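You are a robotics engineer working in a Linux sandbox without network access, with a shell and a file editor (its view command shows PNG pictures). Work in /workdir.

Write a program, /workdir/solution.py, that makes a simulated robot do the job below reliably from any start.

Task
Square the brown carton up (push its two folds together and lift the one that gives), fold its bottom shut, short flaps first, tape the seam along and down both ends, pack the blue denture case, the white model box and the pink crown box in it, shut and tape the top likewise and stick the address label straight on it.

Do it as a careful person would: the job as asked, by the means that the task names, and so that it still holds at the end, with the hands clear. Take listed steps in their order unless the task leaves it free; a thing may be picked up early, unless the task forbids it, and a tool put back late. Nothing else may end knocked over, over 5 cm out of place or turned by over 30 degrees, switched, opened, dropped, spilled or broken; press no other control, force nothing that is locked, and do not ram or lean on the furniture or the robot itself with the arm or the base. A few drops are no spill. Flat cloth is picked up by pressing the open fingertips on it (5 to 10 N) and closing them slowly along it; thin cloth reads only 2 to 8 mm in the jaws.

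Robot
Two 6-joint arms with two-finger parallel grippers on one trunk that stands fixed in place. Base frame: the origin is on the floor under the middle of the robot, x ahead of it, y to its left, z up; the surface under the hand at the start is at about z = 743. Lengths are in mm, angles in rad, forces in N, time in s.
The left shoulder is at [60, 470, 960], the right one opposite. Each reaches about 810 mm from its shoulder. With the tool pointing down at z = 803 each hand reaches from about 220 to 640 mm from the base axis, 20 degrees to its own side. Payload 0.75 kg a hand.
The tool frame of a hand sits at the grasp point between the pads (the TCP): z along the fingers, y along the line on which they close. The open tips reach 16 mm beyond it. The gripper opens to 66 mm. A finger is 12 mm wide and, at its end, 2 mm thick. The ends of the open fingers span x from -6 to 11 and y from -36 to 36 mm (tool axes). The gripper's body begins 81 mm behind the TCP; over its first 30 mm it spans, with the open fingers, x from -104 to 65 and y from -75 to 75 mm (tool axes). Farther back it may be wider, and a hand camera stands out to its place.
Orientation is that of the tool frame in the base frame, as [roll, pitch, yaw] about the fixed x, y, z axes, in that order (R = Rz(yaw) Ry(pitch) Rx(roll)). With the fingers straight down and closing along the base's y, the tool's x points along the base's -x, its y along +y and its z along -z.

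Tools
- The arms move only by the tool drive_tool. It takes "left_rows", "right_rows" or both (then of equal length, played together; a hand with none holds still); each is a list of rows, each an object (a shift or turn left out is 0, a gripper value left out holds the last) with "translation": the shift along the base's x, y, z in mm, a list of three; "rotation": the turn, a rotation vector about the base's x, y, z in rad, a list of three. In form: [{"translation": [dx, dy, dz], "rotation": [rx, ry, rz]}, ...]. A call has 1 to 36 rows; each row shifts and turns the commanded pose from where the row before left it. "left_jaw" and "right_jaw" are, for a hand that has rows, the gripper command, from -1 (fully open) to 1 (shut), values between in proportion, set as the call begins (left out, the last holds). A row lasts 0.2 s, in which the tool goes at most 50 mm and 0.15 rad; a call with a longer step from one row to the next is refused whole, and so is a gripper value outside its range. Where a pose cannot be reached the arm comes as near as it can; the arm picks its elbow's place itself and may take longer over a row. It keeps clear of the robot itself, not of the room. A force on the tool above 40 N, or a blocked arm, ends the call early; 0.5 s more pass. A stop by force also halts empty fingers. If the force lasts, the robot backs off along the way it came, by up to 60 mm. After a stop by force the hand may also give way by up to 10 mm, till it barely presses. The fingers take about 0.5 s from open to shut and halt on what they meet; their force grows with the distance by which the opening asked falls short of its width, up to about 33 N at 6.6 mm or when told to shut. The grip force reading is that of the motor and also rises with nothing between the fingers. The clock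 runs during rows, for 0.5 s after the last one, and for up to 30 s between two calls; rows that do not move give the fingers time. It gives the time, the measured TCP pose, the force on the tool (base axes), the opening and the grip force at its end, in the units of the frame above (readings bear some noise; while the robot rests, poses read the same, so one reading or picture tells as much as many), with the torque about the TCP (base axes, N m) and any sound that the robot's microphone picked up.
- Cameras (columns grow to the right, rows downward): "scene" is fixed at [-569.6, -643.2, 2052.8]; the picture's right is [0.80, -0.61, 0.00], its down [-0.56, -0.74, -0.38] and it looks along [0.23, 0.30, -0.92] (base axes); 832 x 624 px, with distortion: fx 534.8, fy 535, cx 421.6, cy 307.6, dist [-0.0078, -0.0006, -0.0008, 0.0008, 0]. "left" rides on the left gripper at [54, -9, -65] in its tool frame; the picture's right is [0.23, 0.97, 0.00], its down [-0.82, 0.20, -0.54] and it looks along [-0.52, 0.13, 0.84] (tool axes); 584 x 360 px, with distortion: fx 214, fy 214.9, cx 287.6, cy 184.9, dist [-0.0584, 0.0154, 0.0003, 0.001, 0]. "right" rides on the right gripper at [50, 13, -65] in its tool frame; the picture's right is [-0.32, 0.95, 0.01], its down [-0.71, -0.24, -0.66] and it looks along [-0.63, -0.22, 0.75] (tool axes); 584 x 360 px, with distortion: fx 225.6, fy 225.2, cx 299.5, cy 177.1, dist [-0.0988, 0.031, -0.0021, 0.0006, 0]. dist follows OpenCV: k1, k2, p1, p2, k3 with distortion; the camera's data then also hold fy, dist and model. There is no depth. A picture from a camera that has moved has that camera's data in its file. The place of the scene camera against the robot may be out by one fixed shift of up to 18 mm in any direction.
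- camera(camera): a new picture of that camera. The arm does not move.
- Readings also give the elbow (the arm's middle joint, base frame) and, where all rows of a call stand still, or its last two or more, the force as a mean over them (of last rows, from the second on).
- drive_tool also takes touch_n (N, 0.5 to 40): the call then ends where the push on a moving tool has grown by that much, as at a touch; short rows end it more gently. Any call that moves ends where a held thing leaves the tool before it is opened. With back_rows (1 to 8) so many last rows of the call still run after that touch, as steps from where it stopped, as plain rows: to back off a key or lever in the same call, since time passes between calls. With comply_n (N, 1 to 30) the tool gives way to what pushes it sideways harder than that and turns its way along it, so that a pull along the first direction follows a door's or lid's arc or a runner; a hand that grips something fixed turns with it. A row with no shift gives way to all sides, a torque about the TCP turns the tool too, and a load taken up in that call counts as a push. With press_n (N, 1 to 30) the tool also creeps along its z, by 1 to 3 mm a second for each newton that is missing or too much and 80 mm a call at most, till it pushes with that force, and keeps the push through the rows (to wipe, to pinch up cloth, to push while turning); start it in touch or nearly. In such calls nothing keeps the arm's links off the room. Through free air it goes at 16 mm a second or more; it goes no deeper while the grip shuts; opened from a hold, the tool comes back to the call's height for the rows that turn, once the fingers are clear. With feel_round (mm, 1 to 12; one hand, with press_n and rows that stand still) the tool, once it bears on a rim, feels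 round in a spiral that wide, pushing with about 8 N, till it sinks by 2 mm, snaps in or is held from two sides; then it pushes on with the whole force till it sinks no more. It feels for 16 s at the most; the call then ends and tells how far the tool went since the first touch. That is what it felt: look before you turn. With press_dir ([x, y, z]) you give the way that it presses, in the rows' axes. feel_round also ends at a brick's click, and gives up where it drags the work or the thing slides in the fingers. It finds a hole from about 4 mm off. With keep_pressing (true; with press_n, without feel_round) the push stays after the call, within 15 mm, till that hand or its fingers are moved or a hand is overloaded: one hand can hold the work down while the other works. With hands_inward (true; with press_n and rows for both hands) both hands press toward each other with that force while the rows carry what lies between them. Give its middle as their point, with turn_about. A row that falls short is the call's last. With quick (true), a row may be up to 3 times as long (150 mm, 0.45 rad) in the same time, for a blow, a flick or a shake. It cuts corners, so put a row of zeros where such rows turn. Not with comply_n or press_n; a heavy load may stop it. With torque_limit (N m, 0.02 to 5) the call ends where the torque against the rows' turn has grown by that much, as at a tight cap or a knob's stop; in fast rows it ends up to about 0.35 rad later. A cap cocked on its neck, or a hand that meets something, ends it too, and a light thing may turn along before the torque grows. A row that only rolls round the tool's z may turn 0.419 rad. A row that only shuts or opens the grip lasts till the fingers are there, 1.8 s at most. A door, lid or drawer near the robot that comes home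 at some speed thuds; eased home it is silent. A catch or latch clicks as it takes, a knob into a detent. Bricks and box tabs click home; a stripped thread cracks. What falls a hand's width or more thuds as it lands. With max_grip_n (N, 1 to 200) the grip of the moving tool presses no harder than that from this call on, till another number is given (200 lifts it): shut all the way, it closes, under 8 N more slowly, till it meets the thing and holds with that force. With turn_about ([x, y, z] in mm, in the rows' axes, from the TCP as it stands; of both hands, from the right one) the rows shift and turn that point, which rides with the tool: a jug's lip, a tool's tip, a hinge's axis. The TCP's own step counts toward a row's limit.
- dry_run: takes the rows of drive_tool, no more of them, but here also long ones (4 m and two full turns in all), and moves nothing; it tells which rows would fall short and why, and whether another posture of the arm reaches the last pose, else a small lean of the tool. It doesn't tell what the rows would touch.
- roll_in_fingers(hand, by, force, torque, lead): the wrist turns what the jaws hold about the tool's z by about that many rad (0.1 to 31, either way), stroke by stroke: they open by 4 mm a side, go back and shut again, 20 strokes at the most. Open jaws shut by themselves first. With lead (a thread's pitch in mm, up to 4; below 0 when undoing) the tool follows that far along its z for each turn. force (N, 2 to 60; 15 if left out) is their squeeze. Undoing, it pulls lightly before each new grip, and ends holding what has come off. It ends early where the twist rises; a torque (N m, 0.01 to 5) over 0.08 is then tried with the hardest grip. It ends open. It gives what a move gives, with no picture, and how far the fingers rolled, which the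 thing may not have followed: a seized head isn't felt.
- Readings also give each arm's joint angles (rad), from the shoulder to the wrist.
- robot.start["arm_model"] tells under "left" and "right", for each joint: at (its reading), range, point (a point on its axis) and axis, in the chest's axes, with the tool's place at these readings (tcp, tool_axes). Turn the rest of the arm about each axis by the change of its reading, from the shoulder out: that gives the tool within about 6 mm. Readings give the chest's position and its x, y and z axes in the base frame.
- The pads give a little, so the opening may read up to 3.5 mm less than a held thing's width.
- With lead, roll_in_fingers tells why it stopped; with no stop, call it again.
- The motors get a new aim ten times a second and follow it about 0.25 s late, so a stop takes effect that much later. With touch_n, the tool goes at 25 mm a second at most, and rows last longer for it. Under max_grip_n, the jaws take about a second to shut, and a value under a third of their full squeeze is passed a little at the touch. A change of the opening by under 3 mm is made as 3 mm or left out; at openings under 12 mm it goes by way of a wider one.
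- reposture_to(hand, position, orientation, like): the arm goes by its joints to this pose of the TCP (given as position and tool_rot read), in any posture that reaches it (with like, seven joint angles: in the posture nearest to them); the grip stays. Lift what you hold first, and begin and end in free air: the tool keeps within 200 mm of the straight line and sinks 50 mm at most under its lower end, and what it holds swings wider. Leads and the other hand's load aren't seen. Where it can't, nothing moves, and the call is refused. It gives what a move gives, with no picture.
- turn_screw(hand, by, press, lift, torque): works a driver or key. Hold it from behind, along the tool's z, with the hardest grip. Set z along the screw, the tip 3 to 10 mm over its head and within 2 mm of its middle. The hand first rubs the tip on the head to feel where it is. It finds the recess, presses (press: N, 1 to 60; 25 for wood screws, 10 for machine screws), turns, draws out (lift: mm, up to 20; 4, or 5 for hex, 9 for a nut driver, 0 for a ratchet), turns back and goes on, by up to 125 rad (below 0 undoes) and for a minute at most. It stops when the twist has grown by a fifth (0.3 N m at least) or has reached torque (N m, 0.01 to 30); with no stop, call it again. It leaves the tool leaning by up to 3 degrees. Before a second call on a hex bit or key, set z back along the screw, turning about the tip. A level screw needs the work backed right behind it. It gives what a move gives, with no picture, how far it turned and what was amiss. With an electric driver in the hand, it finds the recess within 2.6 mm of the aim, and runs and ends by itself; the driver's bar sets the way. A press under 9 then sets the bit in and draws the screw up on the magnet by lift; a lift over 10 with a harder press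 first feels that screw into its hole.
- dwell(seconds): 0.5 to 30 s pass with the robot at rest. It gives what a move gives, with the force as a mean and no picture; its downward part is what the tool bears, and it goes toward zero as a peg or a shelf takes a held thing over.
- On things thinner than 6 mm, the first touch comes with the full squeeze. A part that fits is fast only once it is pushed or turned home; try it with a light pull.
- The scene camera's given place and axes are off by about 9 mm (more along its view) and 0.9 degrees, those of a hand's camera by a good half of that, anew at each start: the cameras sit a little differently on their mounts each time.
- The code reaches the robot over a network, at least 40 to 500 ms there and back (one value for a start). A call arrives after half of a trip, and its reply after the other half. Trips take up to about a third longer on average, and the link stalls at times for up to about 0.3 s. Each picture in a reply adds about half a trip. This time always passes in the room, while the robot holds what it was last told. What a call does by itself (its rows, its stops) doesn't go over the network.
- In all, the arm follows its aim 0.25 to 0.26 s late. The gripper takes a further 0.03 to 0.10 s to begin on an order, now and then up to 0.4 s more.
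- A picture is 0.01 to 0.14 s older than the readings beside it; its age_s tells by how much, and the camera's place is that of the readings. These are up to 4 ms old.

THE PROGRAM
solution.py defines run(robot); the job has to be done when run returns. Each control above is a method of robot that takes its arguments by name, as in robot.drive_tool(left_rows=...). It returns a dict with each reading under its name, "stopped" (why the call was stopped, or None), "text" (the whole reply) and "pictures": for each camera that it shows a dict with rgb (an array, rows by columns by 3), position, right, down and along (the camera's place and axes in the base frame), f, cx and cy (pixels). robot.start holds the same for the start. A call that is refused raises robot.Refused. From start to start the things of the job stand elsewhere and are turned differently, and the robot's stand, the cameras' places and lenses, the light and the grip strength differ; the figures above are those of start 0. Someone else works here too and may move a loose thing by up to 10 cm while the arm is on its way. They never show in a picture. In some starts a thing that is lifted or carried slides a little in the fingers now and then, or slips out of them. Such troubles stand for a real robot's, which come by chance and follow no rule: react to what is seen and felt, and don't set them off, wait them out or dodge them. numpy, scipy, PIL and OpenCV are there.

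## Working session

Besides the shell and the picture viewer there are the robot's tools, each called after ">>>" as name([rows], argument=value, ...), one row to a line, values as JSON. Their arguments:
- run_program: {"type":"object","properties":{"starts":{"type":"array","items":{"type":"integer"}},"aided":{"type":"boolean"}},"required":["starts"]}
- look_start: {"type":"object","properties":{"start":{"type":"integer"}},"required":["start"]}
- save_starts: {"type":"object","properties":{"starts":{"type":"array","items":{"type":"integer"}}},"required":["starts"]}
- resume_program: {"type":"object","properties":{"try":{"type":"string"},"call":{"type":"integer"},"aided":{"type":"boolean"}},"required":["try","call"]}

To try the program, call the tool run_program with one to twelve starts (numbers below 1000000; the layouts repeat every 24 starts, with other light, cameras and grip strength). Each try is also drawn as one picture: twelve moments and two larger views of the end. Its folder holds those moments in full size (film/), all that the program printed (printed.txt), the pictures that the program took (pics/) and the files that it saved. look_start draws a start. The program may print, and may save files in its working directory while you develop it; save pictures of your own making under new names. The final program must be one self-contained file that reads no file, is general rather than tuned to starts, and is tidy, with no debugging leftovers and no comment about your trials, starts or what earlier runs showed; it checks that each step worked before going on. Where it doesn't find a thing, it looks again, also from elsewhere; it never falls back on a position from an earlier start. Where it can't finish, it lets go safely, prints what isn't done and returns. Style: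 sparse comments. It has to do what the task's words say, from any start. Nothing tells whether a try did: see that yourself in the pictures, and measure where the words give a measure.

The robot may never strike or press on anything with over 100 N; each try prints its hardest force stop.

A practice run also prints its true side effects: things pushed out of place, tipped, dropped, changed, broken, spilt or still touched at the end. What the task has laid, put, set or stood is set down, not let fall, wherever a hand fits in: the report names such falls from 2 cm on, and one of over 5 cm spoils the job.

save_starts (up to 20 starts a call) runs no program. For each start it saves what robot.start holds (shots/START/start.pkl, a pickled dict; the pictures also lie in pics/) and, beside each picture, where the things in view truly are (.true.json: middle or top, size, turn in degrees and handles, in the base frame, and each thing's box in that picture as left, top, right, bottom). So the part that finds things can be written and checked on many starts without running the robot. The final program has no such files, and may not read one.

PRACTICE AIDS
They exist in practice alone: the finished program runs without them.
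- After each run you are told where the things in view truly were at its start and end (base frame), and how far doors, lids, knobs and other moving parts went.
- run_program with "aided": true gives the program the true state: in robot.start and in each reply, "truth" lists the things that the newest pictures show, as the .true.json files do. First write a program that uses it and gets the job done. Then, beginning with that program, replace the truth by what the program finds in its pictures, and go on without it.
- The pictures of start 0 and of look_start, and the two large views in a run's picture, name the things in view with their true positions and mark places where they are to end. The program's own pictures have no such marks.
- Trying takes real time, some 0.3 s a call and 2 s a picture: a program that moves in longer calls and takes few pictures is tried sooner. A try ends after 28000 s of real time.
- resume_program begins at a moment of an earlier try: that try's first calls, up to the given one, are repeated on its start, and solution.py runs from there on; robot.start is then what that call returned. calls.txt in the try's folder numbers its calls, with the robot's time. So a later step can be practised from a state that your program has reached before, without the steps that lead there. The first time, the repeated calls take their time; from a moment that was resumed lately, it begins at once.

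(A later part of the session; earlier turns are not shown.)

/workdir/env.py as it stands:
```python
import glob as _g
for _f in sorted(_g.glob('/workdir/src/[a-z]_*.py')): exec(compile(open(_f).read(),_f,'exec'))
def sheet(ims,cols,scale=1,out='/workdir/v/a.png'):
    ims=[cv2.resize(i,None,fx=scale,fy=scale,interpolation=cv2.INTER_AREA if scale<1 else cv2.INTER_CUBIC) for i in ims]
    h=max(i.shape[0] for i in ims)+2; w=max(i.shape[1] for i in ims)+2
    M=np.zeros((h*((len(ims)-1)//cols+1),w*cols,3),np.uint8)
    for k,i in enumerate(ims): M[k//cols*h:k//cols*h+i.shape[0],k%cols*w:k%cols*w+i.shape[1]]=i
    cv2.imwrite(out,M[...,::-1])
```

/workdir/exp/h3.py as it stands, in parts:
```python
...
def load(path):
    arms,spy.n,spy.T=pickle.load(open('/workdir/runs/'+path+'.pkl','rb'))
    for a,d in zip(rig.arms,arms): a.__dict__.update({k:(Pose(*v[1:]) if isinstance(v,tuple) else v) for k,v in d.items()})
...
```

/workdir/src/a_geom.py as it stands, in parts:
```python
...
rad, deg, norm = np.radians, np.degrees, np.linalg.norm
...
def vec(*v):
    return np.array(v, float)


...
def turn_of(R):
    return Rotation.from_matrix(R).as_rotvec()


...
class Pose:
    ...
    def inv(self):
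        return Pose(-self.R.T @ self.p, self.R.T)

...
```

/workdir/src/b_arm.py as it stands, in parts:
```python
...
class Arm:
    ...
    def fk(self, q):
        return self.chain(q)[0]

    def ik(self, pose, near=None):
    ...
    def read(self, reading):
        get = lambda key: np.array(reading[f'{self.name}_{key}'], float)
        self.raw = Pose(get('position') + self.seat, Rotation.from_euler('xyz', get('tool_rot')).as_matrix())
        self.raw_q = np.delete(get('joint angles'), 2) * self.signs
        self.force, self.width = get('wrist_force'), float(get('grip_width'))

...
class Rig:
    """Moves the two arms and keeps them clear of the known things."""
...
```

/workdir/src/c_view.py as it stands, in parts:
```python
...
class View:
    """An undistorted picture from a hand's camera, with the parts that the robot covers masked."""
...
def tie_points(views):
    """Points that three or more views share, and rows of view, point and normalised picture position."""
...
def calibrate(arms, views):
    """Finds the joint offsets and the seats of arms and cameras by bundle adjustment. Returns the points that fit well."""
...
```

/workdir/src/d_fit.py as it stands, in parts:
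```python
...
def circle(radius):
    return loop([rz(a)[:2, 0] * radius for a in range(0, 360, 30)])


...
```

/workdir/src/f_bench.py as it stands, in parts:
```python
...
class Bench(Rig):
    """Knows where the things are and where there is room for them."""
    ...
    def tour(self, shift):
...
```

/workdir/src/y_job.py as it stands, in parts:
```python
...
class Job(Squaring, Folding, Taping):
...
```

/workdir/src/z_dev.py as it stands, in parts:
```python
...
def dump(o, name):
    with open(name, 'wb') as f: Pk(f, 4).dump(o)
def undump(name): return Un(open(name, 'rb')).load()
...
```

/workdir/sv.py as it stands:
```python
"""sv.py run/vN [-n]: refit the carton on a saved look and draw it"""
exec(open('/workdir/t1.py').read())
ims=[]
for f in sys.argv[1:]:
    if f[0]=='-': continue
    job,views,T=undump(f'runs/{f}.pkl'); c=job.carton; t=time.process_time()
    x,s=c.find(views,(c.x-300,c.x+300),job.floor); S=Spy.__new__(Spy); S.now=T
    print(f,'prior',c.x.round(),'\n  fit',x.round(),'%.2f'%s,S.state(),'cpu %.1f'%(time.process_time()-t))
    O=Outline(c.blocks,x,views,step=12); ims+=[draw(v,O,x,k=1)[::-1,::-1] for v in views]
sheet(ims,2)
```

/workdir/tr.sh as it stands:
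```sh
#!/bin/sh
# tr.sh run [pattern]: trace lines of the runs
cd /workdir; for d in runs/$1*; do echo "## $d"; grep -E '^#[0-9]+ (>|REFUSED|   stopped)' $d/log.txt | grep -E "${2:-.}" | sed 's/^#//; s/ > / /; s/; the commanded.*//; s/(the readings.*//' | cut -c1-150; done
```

```bash
cd /workdir; cat t1.py last.sh mont.py ed.py
```

```text
exec(open('env.py').read())
def draw(v,O,x,col=(255,0,0),k=2):
    im=cv2.resize(v.rgb,None,fx=k,fy=k,interpolation=cv2.INTER_CUBIC)
    for w,_,_,px,_ in O.seen(x):
        if w is v:
            for p in px: cv2.circle(im,tuple(np.rint((p+.5)*k-.5).astype(int).tolist()),1,col,-1)
    return im
def crop(v,O,x,k=3,r=40):
    c=np.clip(v.project(np.mean([b.pose.p for b in O.shape(x)],0))[0],r,np.array(v.size)-r).astype(int); return draw(v,O,x,k=k)[(c[1]-r)*k:(c[1]+r)*k,(c[0]-r)*k:(c[0]+r)*k]
def plan_view(job,polys=(),k=.36):
    im=cv2.resize(np.where(job.space>0,200,90).astype(np.uint8).T[::-1,::-1].copy(),None,fx=5*k,fy=5*k,interpolation=0); im=np.dstack([im]*3).copy()
    P=lambda p:np.rint((vec(AREA[1][1],AREA[1][0])-np.array(p)[...,1::-1])*k).astype(np.int32)
    for n,ts in job.things.items():
        for t in ts:
            if n in('table','stand'): continue
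            if isinstance(t,Block): cv2.polylines(im,[cv2.convexHull(P(t.corners))],True,(120,60,0) if n=='carton' else (0,0,255))
            else: [cv2.circle(im,tuple(p.tolist()),1,(255,0,255)) for p in P(t)]
    for p,c in polys: cv2.polylines(im,[P(p)],True,c)
    return im
def why(a,poses):
    poses=filled(poses)
    for q in a.ik(poses[0]):
        t=[q]
        for p in poses[1:]: t.append(a.ik(p,t[-1]))
        r=[a.room(q) for q in t]; i=int(np.argmin(r)); print('  ',a.name,'room %.2f at %d/%d'%(r[i],i,len(t)),deg(t[i]).round(),'first',deg(t[0]).round()[3:],'last',deg(t[-1]).round()[3:],'jump %.2f'%abs(np.diff(t,axis=0)).max(initial=0))
#!/bin/sh
# last.sh n cols scale [film frames]: montage of the newest run's last n pictures
cd /workdir; D=$(ls -d runs/*/ | tail -1); n=$1; c=$2; s=$3; shift 3
./mont.py v/a.png $c $s $(ls $D/pics/*.png | tail -$n) $(for f in "$@"; do ls $D/film/$f*; done)
#!/usr/bin/env python3
"""mont.py out cols scale files... (file[:x0,y0,x1,y1]); hand pictures are turned upright"""
import sys, os
from PIL import Image, ImageDraw
out, cols, sc = sys.argv[1], int(sys.argv[2]), float(sys.argv[3])
ims = []
for f in sys.argv[4:]:
    crop = None
    if ':' in f:
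        f, c = f.split(':'); crop = tuple(map(int, c.split(',')))
    im = Image.open(f).convert('RGB')
    if crop: im = im.crop(crop)
    if '_left' in f or '_right' in f: im = im.rotate(180)
    im = im.resize((int(im.width * sc), int(im.height * sc)), Image.LANCZOS)
    ImageDraw.Draw(im).text((3, 3), os.path.basename(f)[:-4], fill='yellow')
    ims.append(im)
w = max(i.width for i in ims); h = max(i.height for i in ims)
M = Image.new('RGB', (w * min(cols, len(ims)), h * ((len(ims) + cols - 1) // cols)))
for k, im in enumerate(ims): M.paste(im, ((k % cols) * w, (k // cols) * h))
M.save(out)
import glob
def ed(part,*pairs):
    f=glob.glob(f'/workdir/src/{part}_*.py')[0]; s=open(f).read()
    for a,b in zip(pairs[::2],pairs[1::2]):
        if isinstance(a,tuple):
            assert s.count(a[0])==1,(s.count(a[0]),a[0]); i=s.index(a[0]); j=s.index(a[1],i+1) if a[1] else len(s); s=s[:i]+b+s[j:]
        else:
            assert s.count(a)==1,(s.count(a),a); s=s.replace(a,b)
    open(f,'w').write(s)
```

```bash
cd /workdir && ./tr.sh 072; ls runs/072_start6 runs/072_start6/pics | head -60; cat prep2.py; cat exp/s1.py
```

```text
## runs/072_start11
62 == survey cpu 17
69 see carton 417 -220 747 -36 88 0 0 0 0 0.61 C=[361, -178, 747] y-36 t0 lw=2
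81 see carton 364 -215 747 -59 88 0 0 0 0 0.57 lw=2
97 unfold failed 36 -48.5 None
105 see carton 343 -190 747 -56 88 0 0 0 0 0.61 lw=2
119 unfold failed 36 -47.7 None
127 see carton 330 -173 747 -56 88 0 0 0 0 0.56 lw=2
139 see carton 318 -202 747 -66 88 0 0 0 0 0.52 lw=2
155 unfold failed 36 -39.0 None
163 see carton 318 -201 747 -66 88 0 0 0 0 0.53 lw=2
178 unfold failed 36 -40.0 None
186 see carton 318 -201 747 -66 88 0 0 0 0 0.51 lw=2
202 unfold failed 36 -39.0 None
210 see carton 318 -201 746 -66 88 0 0 0 0 0.50 lw=2
226 unfold failed 36 -39.5 None
234 see carton 317 -201 746 -66 88 0 0 0 0 0.53 lw=2
234 FAILED square the folds do not give ['square:1264']
## runs/072_start4
62 see address 657 186 820 4 0.47 [([661.0, 187.0, 817.0], -86.0)]
62 == survey cpu 17
70 see carton 497 -119 743 -86 88 0 0 0 0 0.38 C=[492, -49, 743] y-86 t0 lw=2
75 see carton 495 -119 743 -87 88 0 0 0 0 0.47 C=[492, -49, 743] y-86 t0 lw=2
87 see carton 420 -125 743 -84 88 0 0 0 0 0.40 C=[412, -55, 743] y-84 t0 lw=2
92 see carton 418 -125 743 -84 88 0 0 0 0 0.46 C=[412, -55, 743] y-84 t0 lw=2
127 see carton 424 -191 743 -84 -6 0 0 0 0 0.42 C=[424, -163, 743] y-84 t0 lw=81
127 == square cpu 22
127 turn to [ 440. -100.] -76 9
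153 see carton 437 -100 744 -77 -1 1 -0 0 1 0.51 C=[369, -117, 858] y-75 t90 lw=88
153 == stand_on_top cpu 24
172 see carton 438 -103 745 -79 0 40 41 -3 1 0.46 C=[371, -118, 858] y-75 t90 lb=38 lw=86 rb=39
172 == fold_short_flaps cpu 26
188    stopped in row 5 (left hand): the held thing left the tool
197    stopped in row 3 (left hand): the held thing left the tool
208 see carton 432 -82 744 -74 -1 50 58 4 5 0.52 C=[368, -103, 858] y-71 t90 kb=4 lb=46 lw=89 rb=55
208 == start_long_flaps cpu 27
216    stopped in row 4 (left hand): the arm was blocked (hand on something outside)
217    stopped in row 12 (left hand): the arm was blocked (hand on something outside)
218    stopped in row 15 (right hand): the force on the tool passed its limit at 40 N 
225 see carton 472 -50 744 -60 -1 52 55 -2 6 0.45 C=[408, -85, 858] y-62 t90 kb=4 lb=47 lw=89 rb=55
225 == crease_long_flaps cpu 29
229 see tape 582 -359 773 21 0.57 [([548.0, -381.0, 771.0], 20.0)]
248 held [ -2.   1.   6. 129.   0.   1.] 0.59 true swing 130 pry 0 h [ 1. -1. 18.]
257 held [ -3.   1.   5. 130.  -0.   1.] 0.56 true swing 131 pry -0 h [-0. -1. 19.]
266 held [ -3.   1.   5. 131.  -0.   1.] 0.58 true swing 132 pry -1 h [-1. -0. 20.]
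275 held [ -4.   2.   4. 131.   0.   1.] 0.55 true swing 132 pry -1 h [-0. -1. 20.]
284 held [ -3.   1.   4. 131.  -0.   1.] 0.55 true swing 132 pry 0 h [-1. -1. 20.]
293 held [ -3.   2.   4. 131.   0.   1.] 0.58 true swing 132 pry -1 h [-1. -0. 20.]
300 see carton 468 -54 743 -62 1 47 58 1 4 0.77 C=[408, -85, 858] y-62 t90 kb=4 lb=47 lw=89 rb=55
323 held [ -1.   0.   4. 132.  -0.   1.] 0.57 true swing 132 pry -1 h [ 1. -1. 21.]
332 held [ -0.  -1.   5. 132.   0.   1.] 0.61 true swing 133 pry -1 h [ 1. -1. 21.]
341 held [ -1.  -2.   7. 132.   0.   0.] 0.59 true swing 133 pry -0 h [ 1. -1. 21.]
350 held [ -3.   0.  10. 145.   1.  -1.] 0.61 true swing 147 pry -0 h [ 3. -1. 21.]
357 see carton 462 -60 743 -59 1 47 57 1 5 0.76 C=[403, -94, 858] y-60 t90 kb=5 lb=65 lw=90 rb=54
364 held [ -3.  -0.   6. 147.   1.  -1.] 0.64 true swing 148 pry -0 h [ 3. -1. 23.]
367    stopped in row 22 (right hand): the arm was blocked
368    stopped in row 26 (right hand): the arm was blocked
368 FAILED tape the right arm was held up on its way ['tape:1629', 'lay_gun:1505', 'station:1032', 'reach:490', 'go:481']
## runs/072_start6
62 == survey cpu 17
71 see carton 305 -311 736 -106 88 0 0 0 0 0.24 C=[317, -238, 742] y-106 t0 lw=2
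76 see carton 305 -314 735 -108 88 0 0 0 0 0.30 C=[317, -238, 742] y-106 t0 lw=2
81 see carton 304 -312 736 -106 88 0 0 0 0 0.25 C=[317, -238, 742] y-106 t0 lw=2
81 FAILED square the carton is not to be seen ['square:1258', 'locate_carton:1138', 'locate:1122']
## runs/072_start8
62 == survey cpu 20
70 see carton 388 -92 734 -99 88 0 0 0 0 0.52 C=[405, -24, 736] y-99 t0 lw=2
82 see carton 341 -82 734 -93 88 0 0 0 0 0.47 lw=2
94 see carton 334 -81 734 -94 88 0 0 0 0 0.44 lw=2
126 see carton 326 -129 735 -94 9 0 0 0 0 0.55 C=[334, -117, 736] y-94 t0 lw=80
126 == square cpu 25
126 turn to [400. -80.] -76 10
153 see carton 392 -83 735 -65 9 0 2 -0 1 0.56 C=[328, -102, 851] y-65 t90 lw=80
153 == stand_on_top cpu 28
173 see carton 398 -94 735 -63 6 39 40 -2 1 0.50 C=[338, -128, 851] y-63 t90 lb=36 lw=87 rb=39
173 == fold_short_flaps cpu 30
208 see carton 397 -97 735 -68 1 81 92 37 24 0.56 C=[336, -126, 851] y-68 t90 fb=39 kb=22 lb=84 lw=90 rb=86
208 == start_long_flaps cpu 31
228 see carton 395 -99 735 -71 1 83 88 44 43 0.56 C=[332, -124, 851] y-71 t90 fb=46 kb=41 lb=86 lw=90 rb=86
228 == crease_long_flaps cpu 33
232 see tape 435 -321 765 21 0.51 [([410.0, -346.0, 763.0], 19.0)]
251 held [ -5.   4.   1. 137.   0.   0.] 0.55 true swing 136 pry 1 h [ 1. -6. 23.]
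258 see carton 396 -100 735 -71 1 83 88 46 42 0.71 C=[332, -124, 851] y-71 t90 fb=46 kb=41 lb=86 lw=90 rb=86
268 stick (22, 12, -30) 1 0
272 stick (114, -20, -82) 1 0
282 held [ -5.   4.   0. 136.  -2.  -0.] 0.56 true swing 136 pry -3 h [ 0. -6. 23.]
289 see carton 395 -99 735 -70 1 82 90 87 89 0.59 C=[332, -123, 851] y-71 t90 fb=90 kb=90 lb=90 lw=89 rb=90
297 stick (-114, -43, -4) 1 0
301 stick (-88, 12, -28) 1 0
311 held [-10.   3.   1. 136.   0.  -0.] 0.56 true swing 136 pry 0 h [ 2. -6. 26.]
326 see tape 431 -324 761 22 0.67 [([404.0, -348.0, 763.0], 22.0)]
331 see carton 394 -99 735 -71 1 89 88 36 70 0.49 C=[332, -124, 851] y-71 t90 fb=90 kb=90 lb=90 lw=89 rb=90
337 bare []
337 == tape cpu 41
runs/072_start6:
62.pkl
calls.txt
fail.pkl
film
film.png
log.txt
pics
printed.txt
solution.py
v71.pkl
v76.pkl
v81.pkl

runs/072_start6/pics:
000_left.json
000_left.png
000_right.json
000_right.png
000_scene.json
000_scene.png
005_left.json
005_left.png
009_left.json
009_left.png
012_left.json
012_left.png
016_left.json
016_left.png
020_left.json
020_left.png
023_left.json
023_left.png
027_left.json
027_left.png
033_left.json
033_left.png
037_left.json
037_left.png
045_right.json
045_right.png
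049_right.json
049_right.png
053_right.json
053_right.png
056_right.json
056_right.png
060_right.json
060_right.png
064_right.json
064_right.png
068_right.json
068_right.png
074_right.json
074_right.png
078_right.json
078_right.png
088_left.json
088_left.png
089_right.json
"""data/sN.pkl -> data/jN.pkl (a Job after its survey)"""
exec(open('env.py').read())
for s in sys.argv[1:]:
    rig,views,T,P=undump(f'data/s{s}.pkl')
    class F: start=pickle.load(open(f'shots/{s}/start.pkl','rb'))
    job=Job(F); job.left,job.right=job.arms=rig.arms; job.tour=lambda k:views[2:]; calibrate=lambda *a:P; V=View; View=lambda r,a,p:views[a.side<0]
    job.survey(); View=V; del job.tour; job.robot=None; dump(job,f'data/j{s}.pkl')
SURVEY = ((330, 400, 1040, 0, 0, 0), (300, 260, 1000, 10, 0, -50), (290, 130, 1060, 5, -10, 0), (330, 20, 1020, 20, -50, -25),
          (420, 130, 1050, 15, -85, 0), (440, 300, 1060, 25, -85, 30), (400, 180, 1040, 50, -90, 170), (350, 20, 1060, 45, -25, 150),
          (340, 260, 1050, 45, -10, 160))
def survey_pose(arm,x,y,z,tilt,bearing,roll): return Pose((x,y*arm.side,z),pointing(tilt,bearing*arm.side,roll*arm.side))
def run(robot):
    global spy
    spy=Spy(robot); rig=Rig(spy)
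    rig.things['bench']=[span((0,-900,0),(1000,900,900)),span((570,-900,0),(1000,900,1030))]
    views=[View(rig,a,robot.start['pictures'][a.name]) for a in rig.arms]
    park={a:a.plan([survey_pose(a,300,480,1060,0,0,0)])[1][0] for a in rig.arms}
    for arm in rig.arms:
        rig.go(rig.other(arm),park[rig.other(arm)])
        for s in SURVEY:
            rig.reach({arm:[survey_pose(arm,*s)]})
            rig.note(spy.dwell(seconds=.5),[])
            views.append(View(rig,arm,spy.camera(camera=arm.name)['pictures'][arm.name]))
    dump((rig,views,spy.T),'views.pkl')
    t=time.process_time(); P=calibrate(rig.arms,views)
    print(len(P),'cpu %.1f'%(time.process_time()-t),'calls',spy.n,*[deg(a.offset).round(2).tolist() for a in rig.arms])
```

```bash
cd /workdir && export OMP_NUM_THREADS=1 && python3 sv.py 072_start6/v71 072_start4/v70 && cat runs/072_start6/pics/005_left.json | tr -d ' \n'; echo; head -8 runs/072_start6/calls.txt; python3 - <<'E'
exec(open('env.py').read())
for s in (4,6,8,11):
    job=undump(f'runs/072_start{s}/62.pkl')[0]
    for a in job.arms: print(s,a.name,deg(a.offset).round(2),a.seat,a.eye.p,deg(turn_of(a.eye.R)).round(2).tolist())
E
```

```text
072_start6/v71 prior [ 303. -312.  737. -107.   88.    0.    0.    0.    0.] 
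  fit [ 305. -311.  736. -106.   88.    0.    0.    0.    0.] 0.24 C=[317, -238, 742] y-106 t0 lw=2 cpu 0.4
072_start4/v70 prior [ 496. -120.  744.  -86.   88.    0.    0.    0.    0.] 
  fit [ 497. -119.  743.  -86.   88.    0.    0.    0.    0.] 0.38 C=[492, -49, 743] y-86 t0 lw=2 cpu 0.4
{"position":[280.6,388.8,1104.4],"right":[-0.2178,0.9751,0.0424],"down":[0.7465,0.1383,0.6509],"along":[0.6287,0.1735,-0.758],"f":231.6,"cx":287.1,"cy":170.8,"fy":231.0,"dist":[-0.0881,0.0296,0.0016,0.0007,0],"model":"radial","age_s":0.041}
1 3.7 s drive_tool
2 11.4 s drive_tool
3 12.6 s dwell
4 12.9 s camera
5 16.3 s drive_tool
6 17.5 s dwell
7 17.7 s camera
8 20.9 s drive_tool
4 left [ 0.8 -0.3 -0.3 -2.6  1.4  2.2] [1.9 1.5 0.4] [-2.4  7.  12.8] [0.12, 0.01, 0.09]
4 right [ 0.9 -0.4  0.1 -2.  -0.4 -0.2] [-1.9 -1.5 -0.4] [-2.4  1.9  3.1] [-0.13, 0.54, 0.36]
6 left [ 2.4  0.  -0.3 -7.7 -1.4 -0.3] [2.1 2.8 4. ] [ 3.6 -2.2  6.7] [0.13, 0.42, 0.33]
6 right [-0.5 -0.4 -0.1 -0.8 -0.8  2.5] [-2.1 -2.8 -4. ] [ 0.  -1.7 10.2] [-0.59, -0.09, -0.01]
8 left [-0.3 -0.2  0.1  0.8  1.2  2. ] [-1.   1.3 -1.2] [-0.5  0.6  1.1] [-0.7, -0.41, -0.22]
8 right [-0.6 -0.2  0.1  2.2  1.8  0. ] [ 1.  -1.3  1.2] [-0.1 -7.   3. ] [-0.35, 0.05, -0.05]
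11 left [ 0.8 -0.3 -0.6 -2.9  1.5 -4.3] [1.1 1.4 0.5] [-1.9  2.3 -0.1] [-0.71, 0.34, 0.19]
11 right [ 0.1 -0.4 -0.2 -0.5  0.9  1.1] [-1.1 -1.3 -0.5] [ 3.4 -0.   2.7] [0.05, 0.2, 0.13]
```

View /workdir/v/a.png

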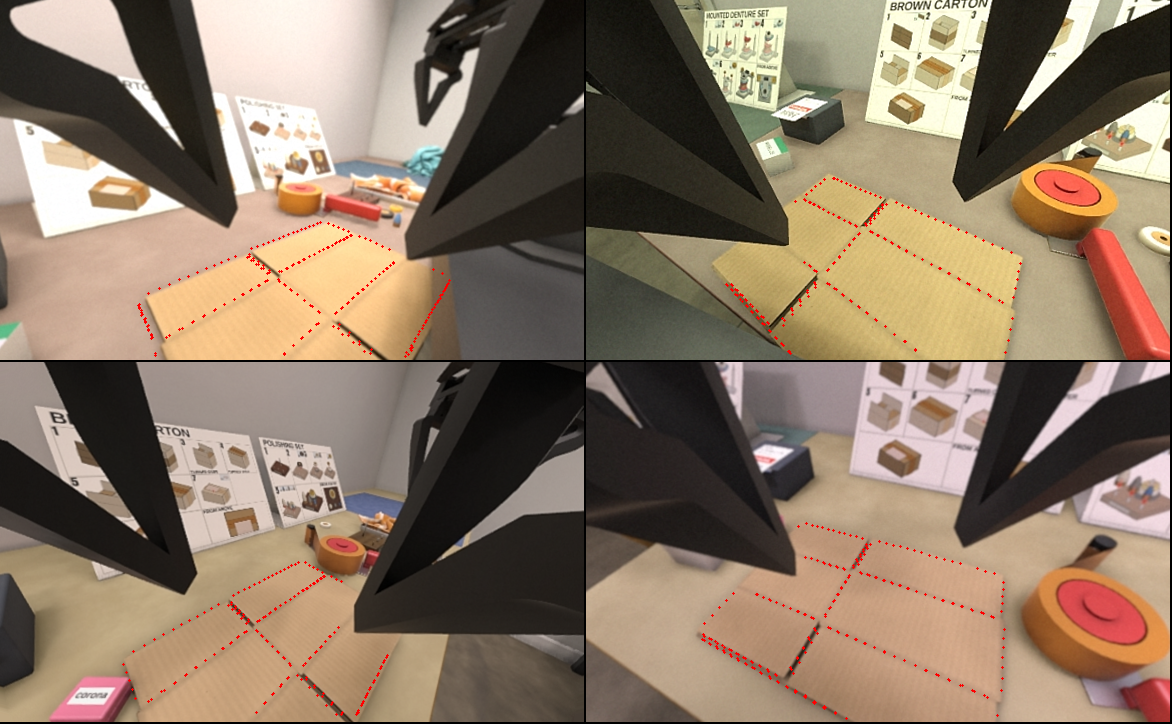

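```bash
cd /workdir && export OMP_NUM_THREADS=1 && cat > rb.py <<'E'
"""rb.py run_dir start -> data/sN.pkl rebuilt from the pictures of the survey"""
exec(open('/workdir/t1.py').read())
import json,glob
d,s=sys.argv[1],sys.argv[2]
class F: start=pickle.load(open(f'shots/{s}/start.pkl','rb'))
job=Job(F); files=sorted(f for f in glob.glob(f'runs/{d}/pics/*.json') if '/000_' not in f and 'true' not in f)
def arrive(a,q): a.goal_q=q; a.raw_q=q; a.raw=a.fk(q)
Rig.go=lambda self,a,q,gap=None:arrive(a,q)
views=[View(job,a,F.start['pictures'][a.name]) for a in job.arms]; mounts={v.arm:v.mount for v in views}
def pictures(self,a):
    f=files.pop(0); assert a.name in f; p=json.load(open(f)); p['rgb']=cv2.imread(f[:-4]+'png')[...,::-1]
    R=Rotation.from_matrix(np.column_stack([p[k] for k in('right','down','along')])).as_matrix()
    arrive(a,a.ik(Pose(p['position'],R)@mounts[a].inv(),a.goal_q)); return [View(self,a,p)]
Bench.pictures=pictures
views+=job.tour(0); P=calibrate(job.arms,views); job.robot=None
dump((job,views,undump(f'runs/{d}/62.pkl')[2],P),f'data/s{s}.pkl')
pts,seen=tie_points(views); print(s,len(P),len(pts),np.bincount(seen[:,0].astype(int),minlength=20))
for a in job.arms: print(s,a.name,deg(a.offset).round(2),a.seat,a.eye.p,deg(turn_of(a.eye.R)).round(2).tolist())
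E
for s in 4 6 8 11; do python3 rb.py 072_start$s $s; done
```

```text
4 133 259 [ 16  70  18  13  47  68  13  42   7  20  22  21  26 104  70 121  52  18 108  89]
4 left [ 0.8 -0.3 -0.2 -2.6  1.4  2.2] [1.9 1.5 0.3] [-2.2  6.8 12.9] [0.12, 0.02, 0.1]
4 right [ 0.9 -0.4  0.1 -2.  -0.4 -0.2] [-1.9 -1.5 -0.3] [-2.7  2.   2.8] [-0.12, 0.55, 0.39]
6 126 224 [80  0 19  0 73 59 44 28 33 56 41  3 14 39 84 59 29 39 46 57]
6 left [ 2.4  0.  -0.4 -7.7 -1.4 -0.2] [2.1 2.8 3.9] [ 3.4 -2.3  7.1] [0.14, 0.43, 0.33]
6 right [-0.5 -0.3 -0.1 -0.8 -0.8  2.5] [-2.1 -2.8 -3.9] [-0.  -1.8 10.4] [-0.58, -0.08, -0.02]
8 303 457 [ 81 168  44  31  86 171  97 124  37 124 176  32  79 155  68  68  76  30  74 104]
8 left [-0.3 -0.3  0.1  0.7  1.2  2.1] [-1.   1.4 -1.1] [-0.5  0.6  1. ] [-0.7, -0.4, -0.24]
8 right [-0.6 -0.3  0.1  2.2  1.8 -0. ] [ 1.  -1.4  1.1] [-0.  -6.9  2.9] [-0.35, 0.02, -0.03]
11 240 381 [ 93  93  21   2  85  67  72  25   9  96  69  33  48  94 124 102  75  54 134 128]
11 left [ 0.8 -0.3 -0.5 -2.8  1.4 -4.3] [1.  1.2 1.1] [-1.8  2.2 -0.2] [-0.72, 0.33, 0.21]
11 right [ 0.1 -0.5 -0.2 -0.5  0.9  1.1] [-1.  -1.2 -1.1] [ 3.4 -0.   2.7] [0.05, 0.2, 0.11]
```

```bash
cd /workdir && export OMP_NUM_THREADS=1 && python3 - <<'E'
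exec(open('t1.py').read())
ims=[]
for s in (0,1,2,3,4,5,6,7,8,9,10,11,14,17,20):
    rig,views,T,P=undump(f'data/s{s}.pkl')
    print(s,len(P),*[(deg(a.offset).round(1).tolist(),a.eye.p.round(1).tolist()) for a in rig.arms],rig.left.seat)
    if s in(4,6):
      for a in rig.arms:
        V=[v for v in views if v.arm is a]; m=np.percentile([v.rgb.max(-1) for v in V],85,axis=0).astype(np.uint8); v=V[0]
        for side in(-1,1):
            c=v.mount.inv()@vec((8,33*side,16),(-3,33*side,16)); px=c[:,:2]/c[:,2:]*v.focus+v.centre
            c=(v.mount@a.eye).inv()@vec((8,33*side,16),(-3,33*side,16)); px2=c[:,:2]/c[:,2:]*v.focus+v.centre
            o=px.mean(0).astype(int)-35; im=cv2.resize(np.dstack([m]*3)[o[1]:o[1]+70,o[0]:o[0]+70],None,fx=4,fy=4,interpolation=cv2.INTER_CUBIC)
            for pp,col in((px,(255,0,0)),(px2,(0,255,0))):
                for p in pp: cv2.circle(im,tuple(np.rint((p-o+.5)*4-.5).astype(int).tolist()),2,col,-1)
            ims.append(im)
sheet(ims,4)
E
```

```text
0 320 ([-0.2, -0.2, 0.1, 0.2, -0.1, -1.3], [-1.6, 1.1, 2.3]) ([-0.9, -0.3, 0.5, 2.7, 0.5, 4.4], [-0.9, -2.5, 2.4]) [-1.2  1.5 -1.5]
1 272 ([0.2, -0.1, -0.6, -1.5, -0.6, -2.3], [4.3, 2.6, 2.8]) ([0.3, -0.1, -0.3, -1.8, -0.1, -3.1], [-1.5, -3.9, 10.8]) [0.6 0.  0.2]
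2 413 ([0.9, -0.4, 0.5, -1.7, -1.4, -2.9], [3.9, -5.2, -1.4]) ([-1.4, -0.2, -0.0, 4.9, -1.2, -3.2], [1.6, -0.0, -1.2]) [-0.5  3.4 -1. ]
3 324 ([-0.4, -0.1, -0.1, -0.4, -1.4, -0.8], [-1.8, 0.4, 0.6]) ([0.1, -0.2, -0.1, -1.9, 1.3, 3.4], [0.1, -4.0, 1.9]) [-0.3 -0.   1.3]
4 133 ([0.8, -0.3, -0.2, -2.6, 1.4, 2.2], [-2.2, 6.8, 12.9]) ([0.9, -0.4, 0.1, -2.0, -0.4, -0.2], [-2.7, 2.0, 2.8]) [1.9 1.5 0.3]
5 230 ([0.3, -0.6, 0.2, -1.6, -0.6, 2.9], [-2.2, 1.3, -3.6]) ([-0.2, -0.3, -0.5, 0.1, 1.1, -1.3], [5.5, -4.9, -8.1]) [0.1 1.5 0.9]
6 126 ([2.4, 0.0, -0.4, -7.7, -1.4, -0.3], [3.4, -2.3, 7.1]) ([-0.5, -0.3, -0.1, -0.8, -0.8, 2.5], [-0.0, -1.8, 10.4]) [2.1 2.8 3.9]
7 258 ([0.1, 0.2, -0.1, 0.8, 0.0, -0.0], [-2.0, -4.6, -5.5]) ([-0.3, -0.3, -0.3, 1.8, -0.9, -2.1], [-0.4, -1.9, -2.2]) [-0.2  0.1  2.8]
8 303 ([-0.3, -0.3, 0.1, 0.7, 1.2, 2.1], [-0.5, 0.6, 1.0]) ([-0.6, -0.3, 0.1, 2.2, 1.8, -0.0], [-0.0, -6.9, 2.9]) [-1.   1.4 -1.1]
9 336 ([-0.1, 0.3, -0.0, 1.5, 0.8, 0.4], [-4.2, -3.7, -4.0]) ([0.7, 0.6, -0.3, -1.1, -1.0, 1.0], [-4.6, -3.9, -4.9]) [ 0.7 -0.3 -1. ]
10 313 ([-0.4, -0.7, 0.4, -0.8, -4.6, -1.5], [1.1, -1.0, -1.3]) ([-2.0, -0.2, -0.4, 4.1, 1.5, 0.7], [0.2, 0.2, -1.4]) [-2.7  2.4 -0.2]
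11 240 ([0.8, -0.3, -0.5, -2.8, 1.4, -4.3], [-1.8, 2.2, -0.2]) ([0.1, -0.5, -0.2, -0.5, 0.9, 1.1], [3.4, -0.0, 2.7]) [1.  1.2 1.1]
14 385 ([-0.7, 0.1, -0.7, 1.3, -1.5, 0.7], [0.2, -0.2, 2.5]) ([0.6, -0.2, -0.2, -3.8, 0.6, -0.5], [-1.0, 3.7, -0.3]) [-0.1 -2.1  1.9]
17 266 ([-0.7, 0.1, -0.3, 1.2, -2.3, -2.4], [-1.3, -0.7, 2.6]) ([-0.4, -0.1, -0.2, 0.3, -0.2, 2.7], [2.8, -1.8, -10.9]) [-1.3  0.9  0.6]
20 331 ([1.0, 0.3, -0.2, -2.8, 2.2, -2.6], [-0.5, 3.1, 5.7]) ([0.5, 0.2, 0.4, -1.2, -0.4, 0.9], [0.5, 0.1, 10.5]) [1.7 0.7 0.3]
```

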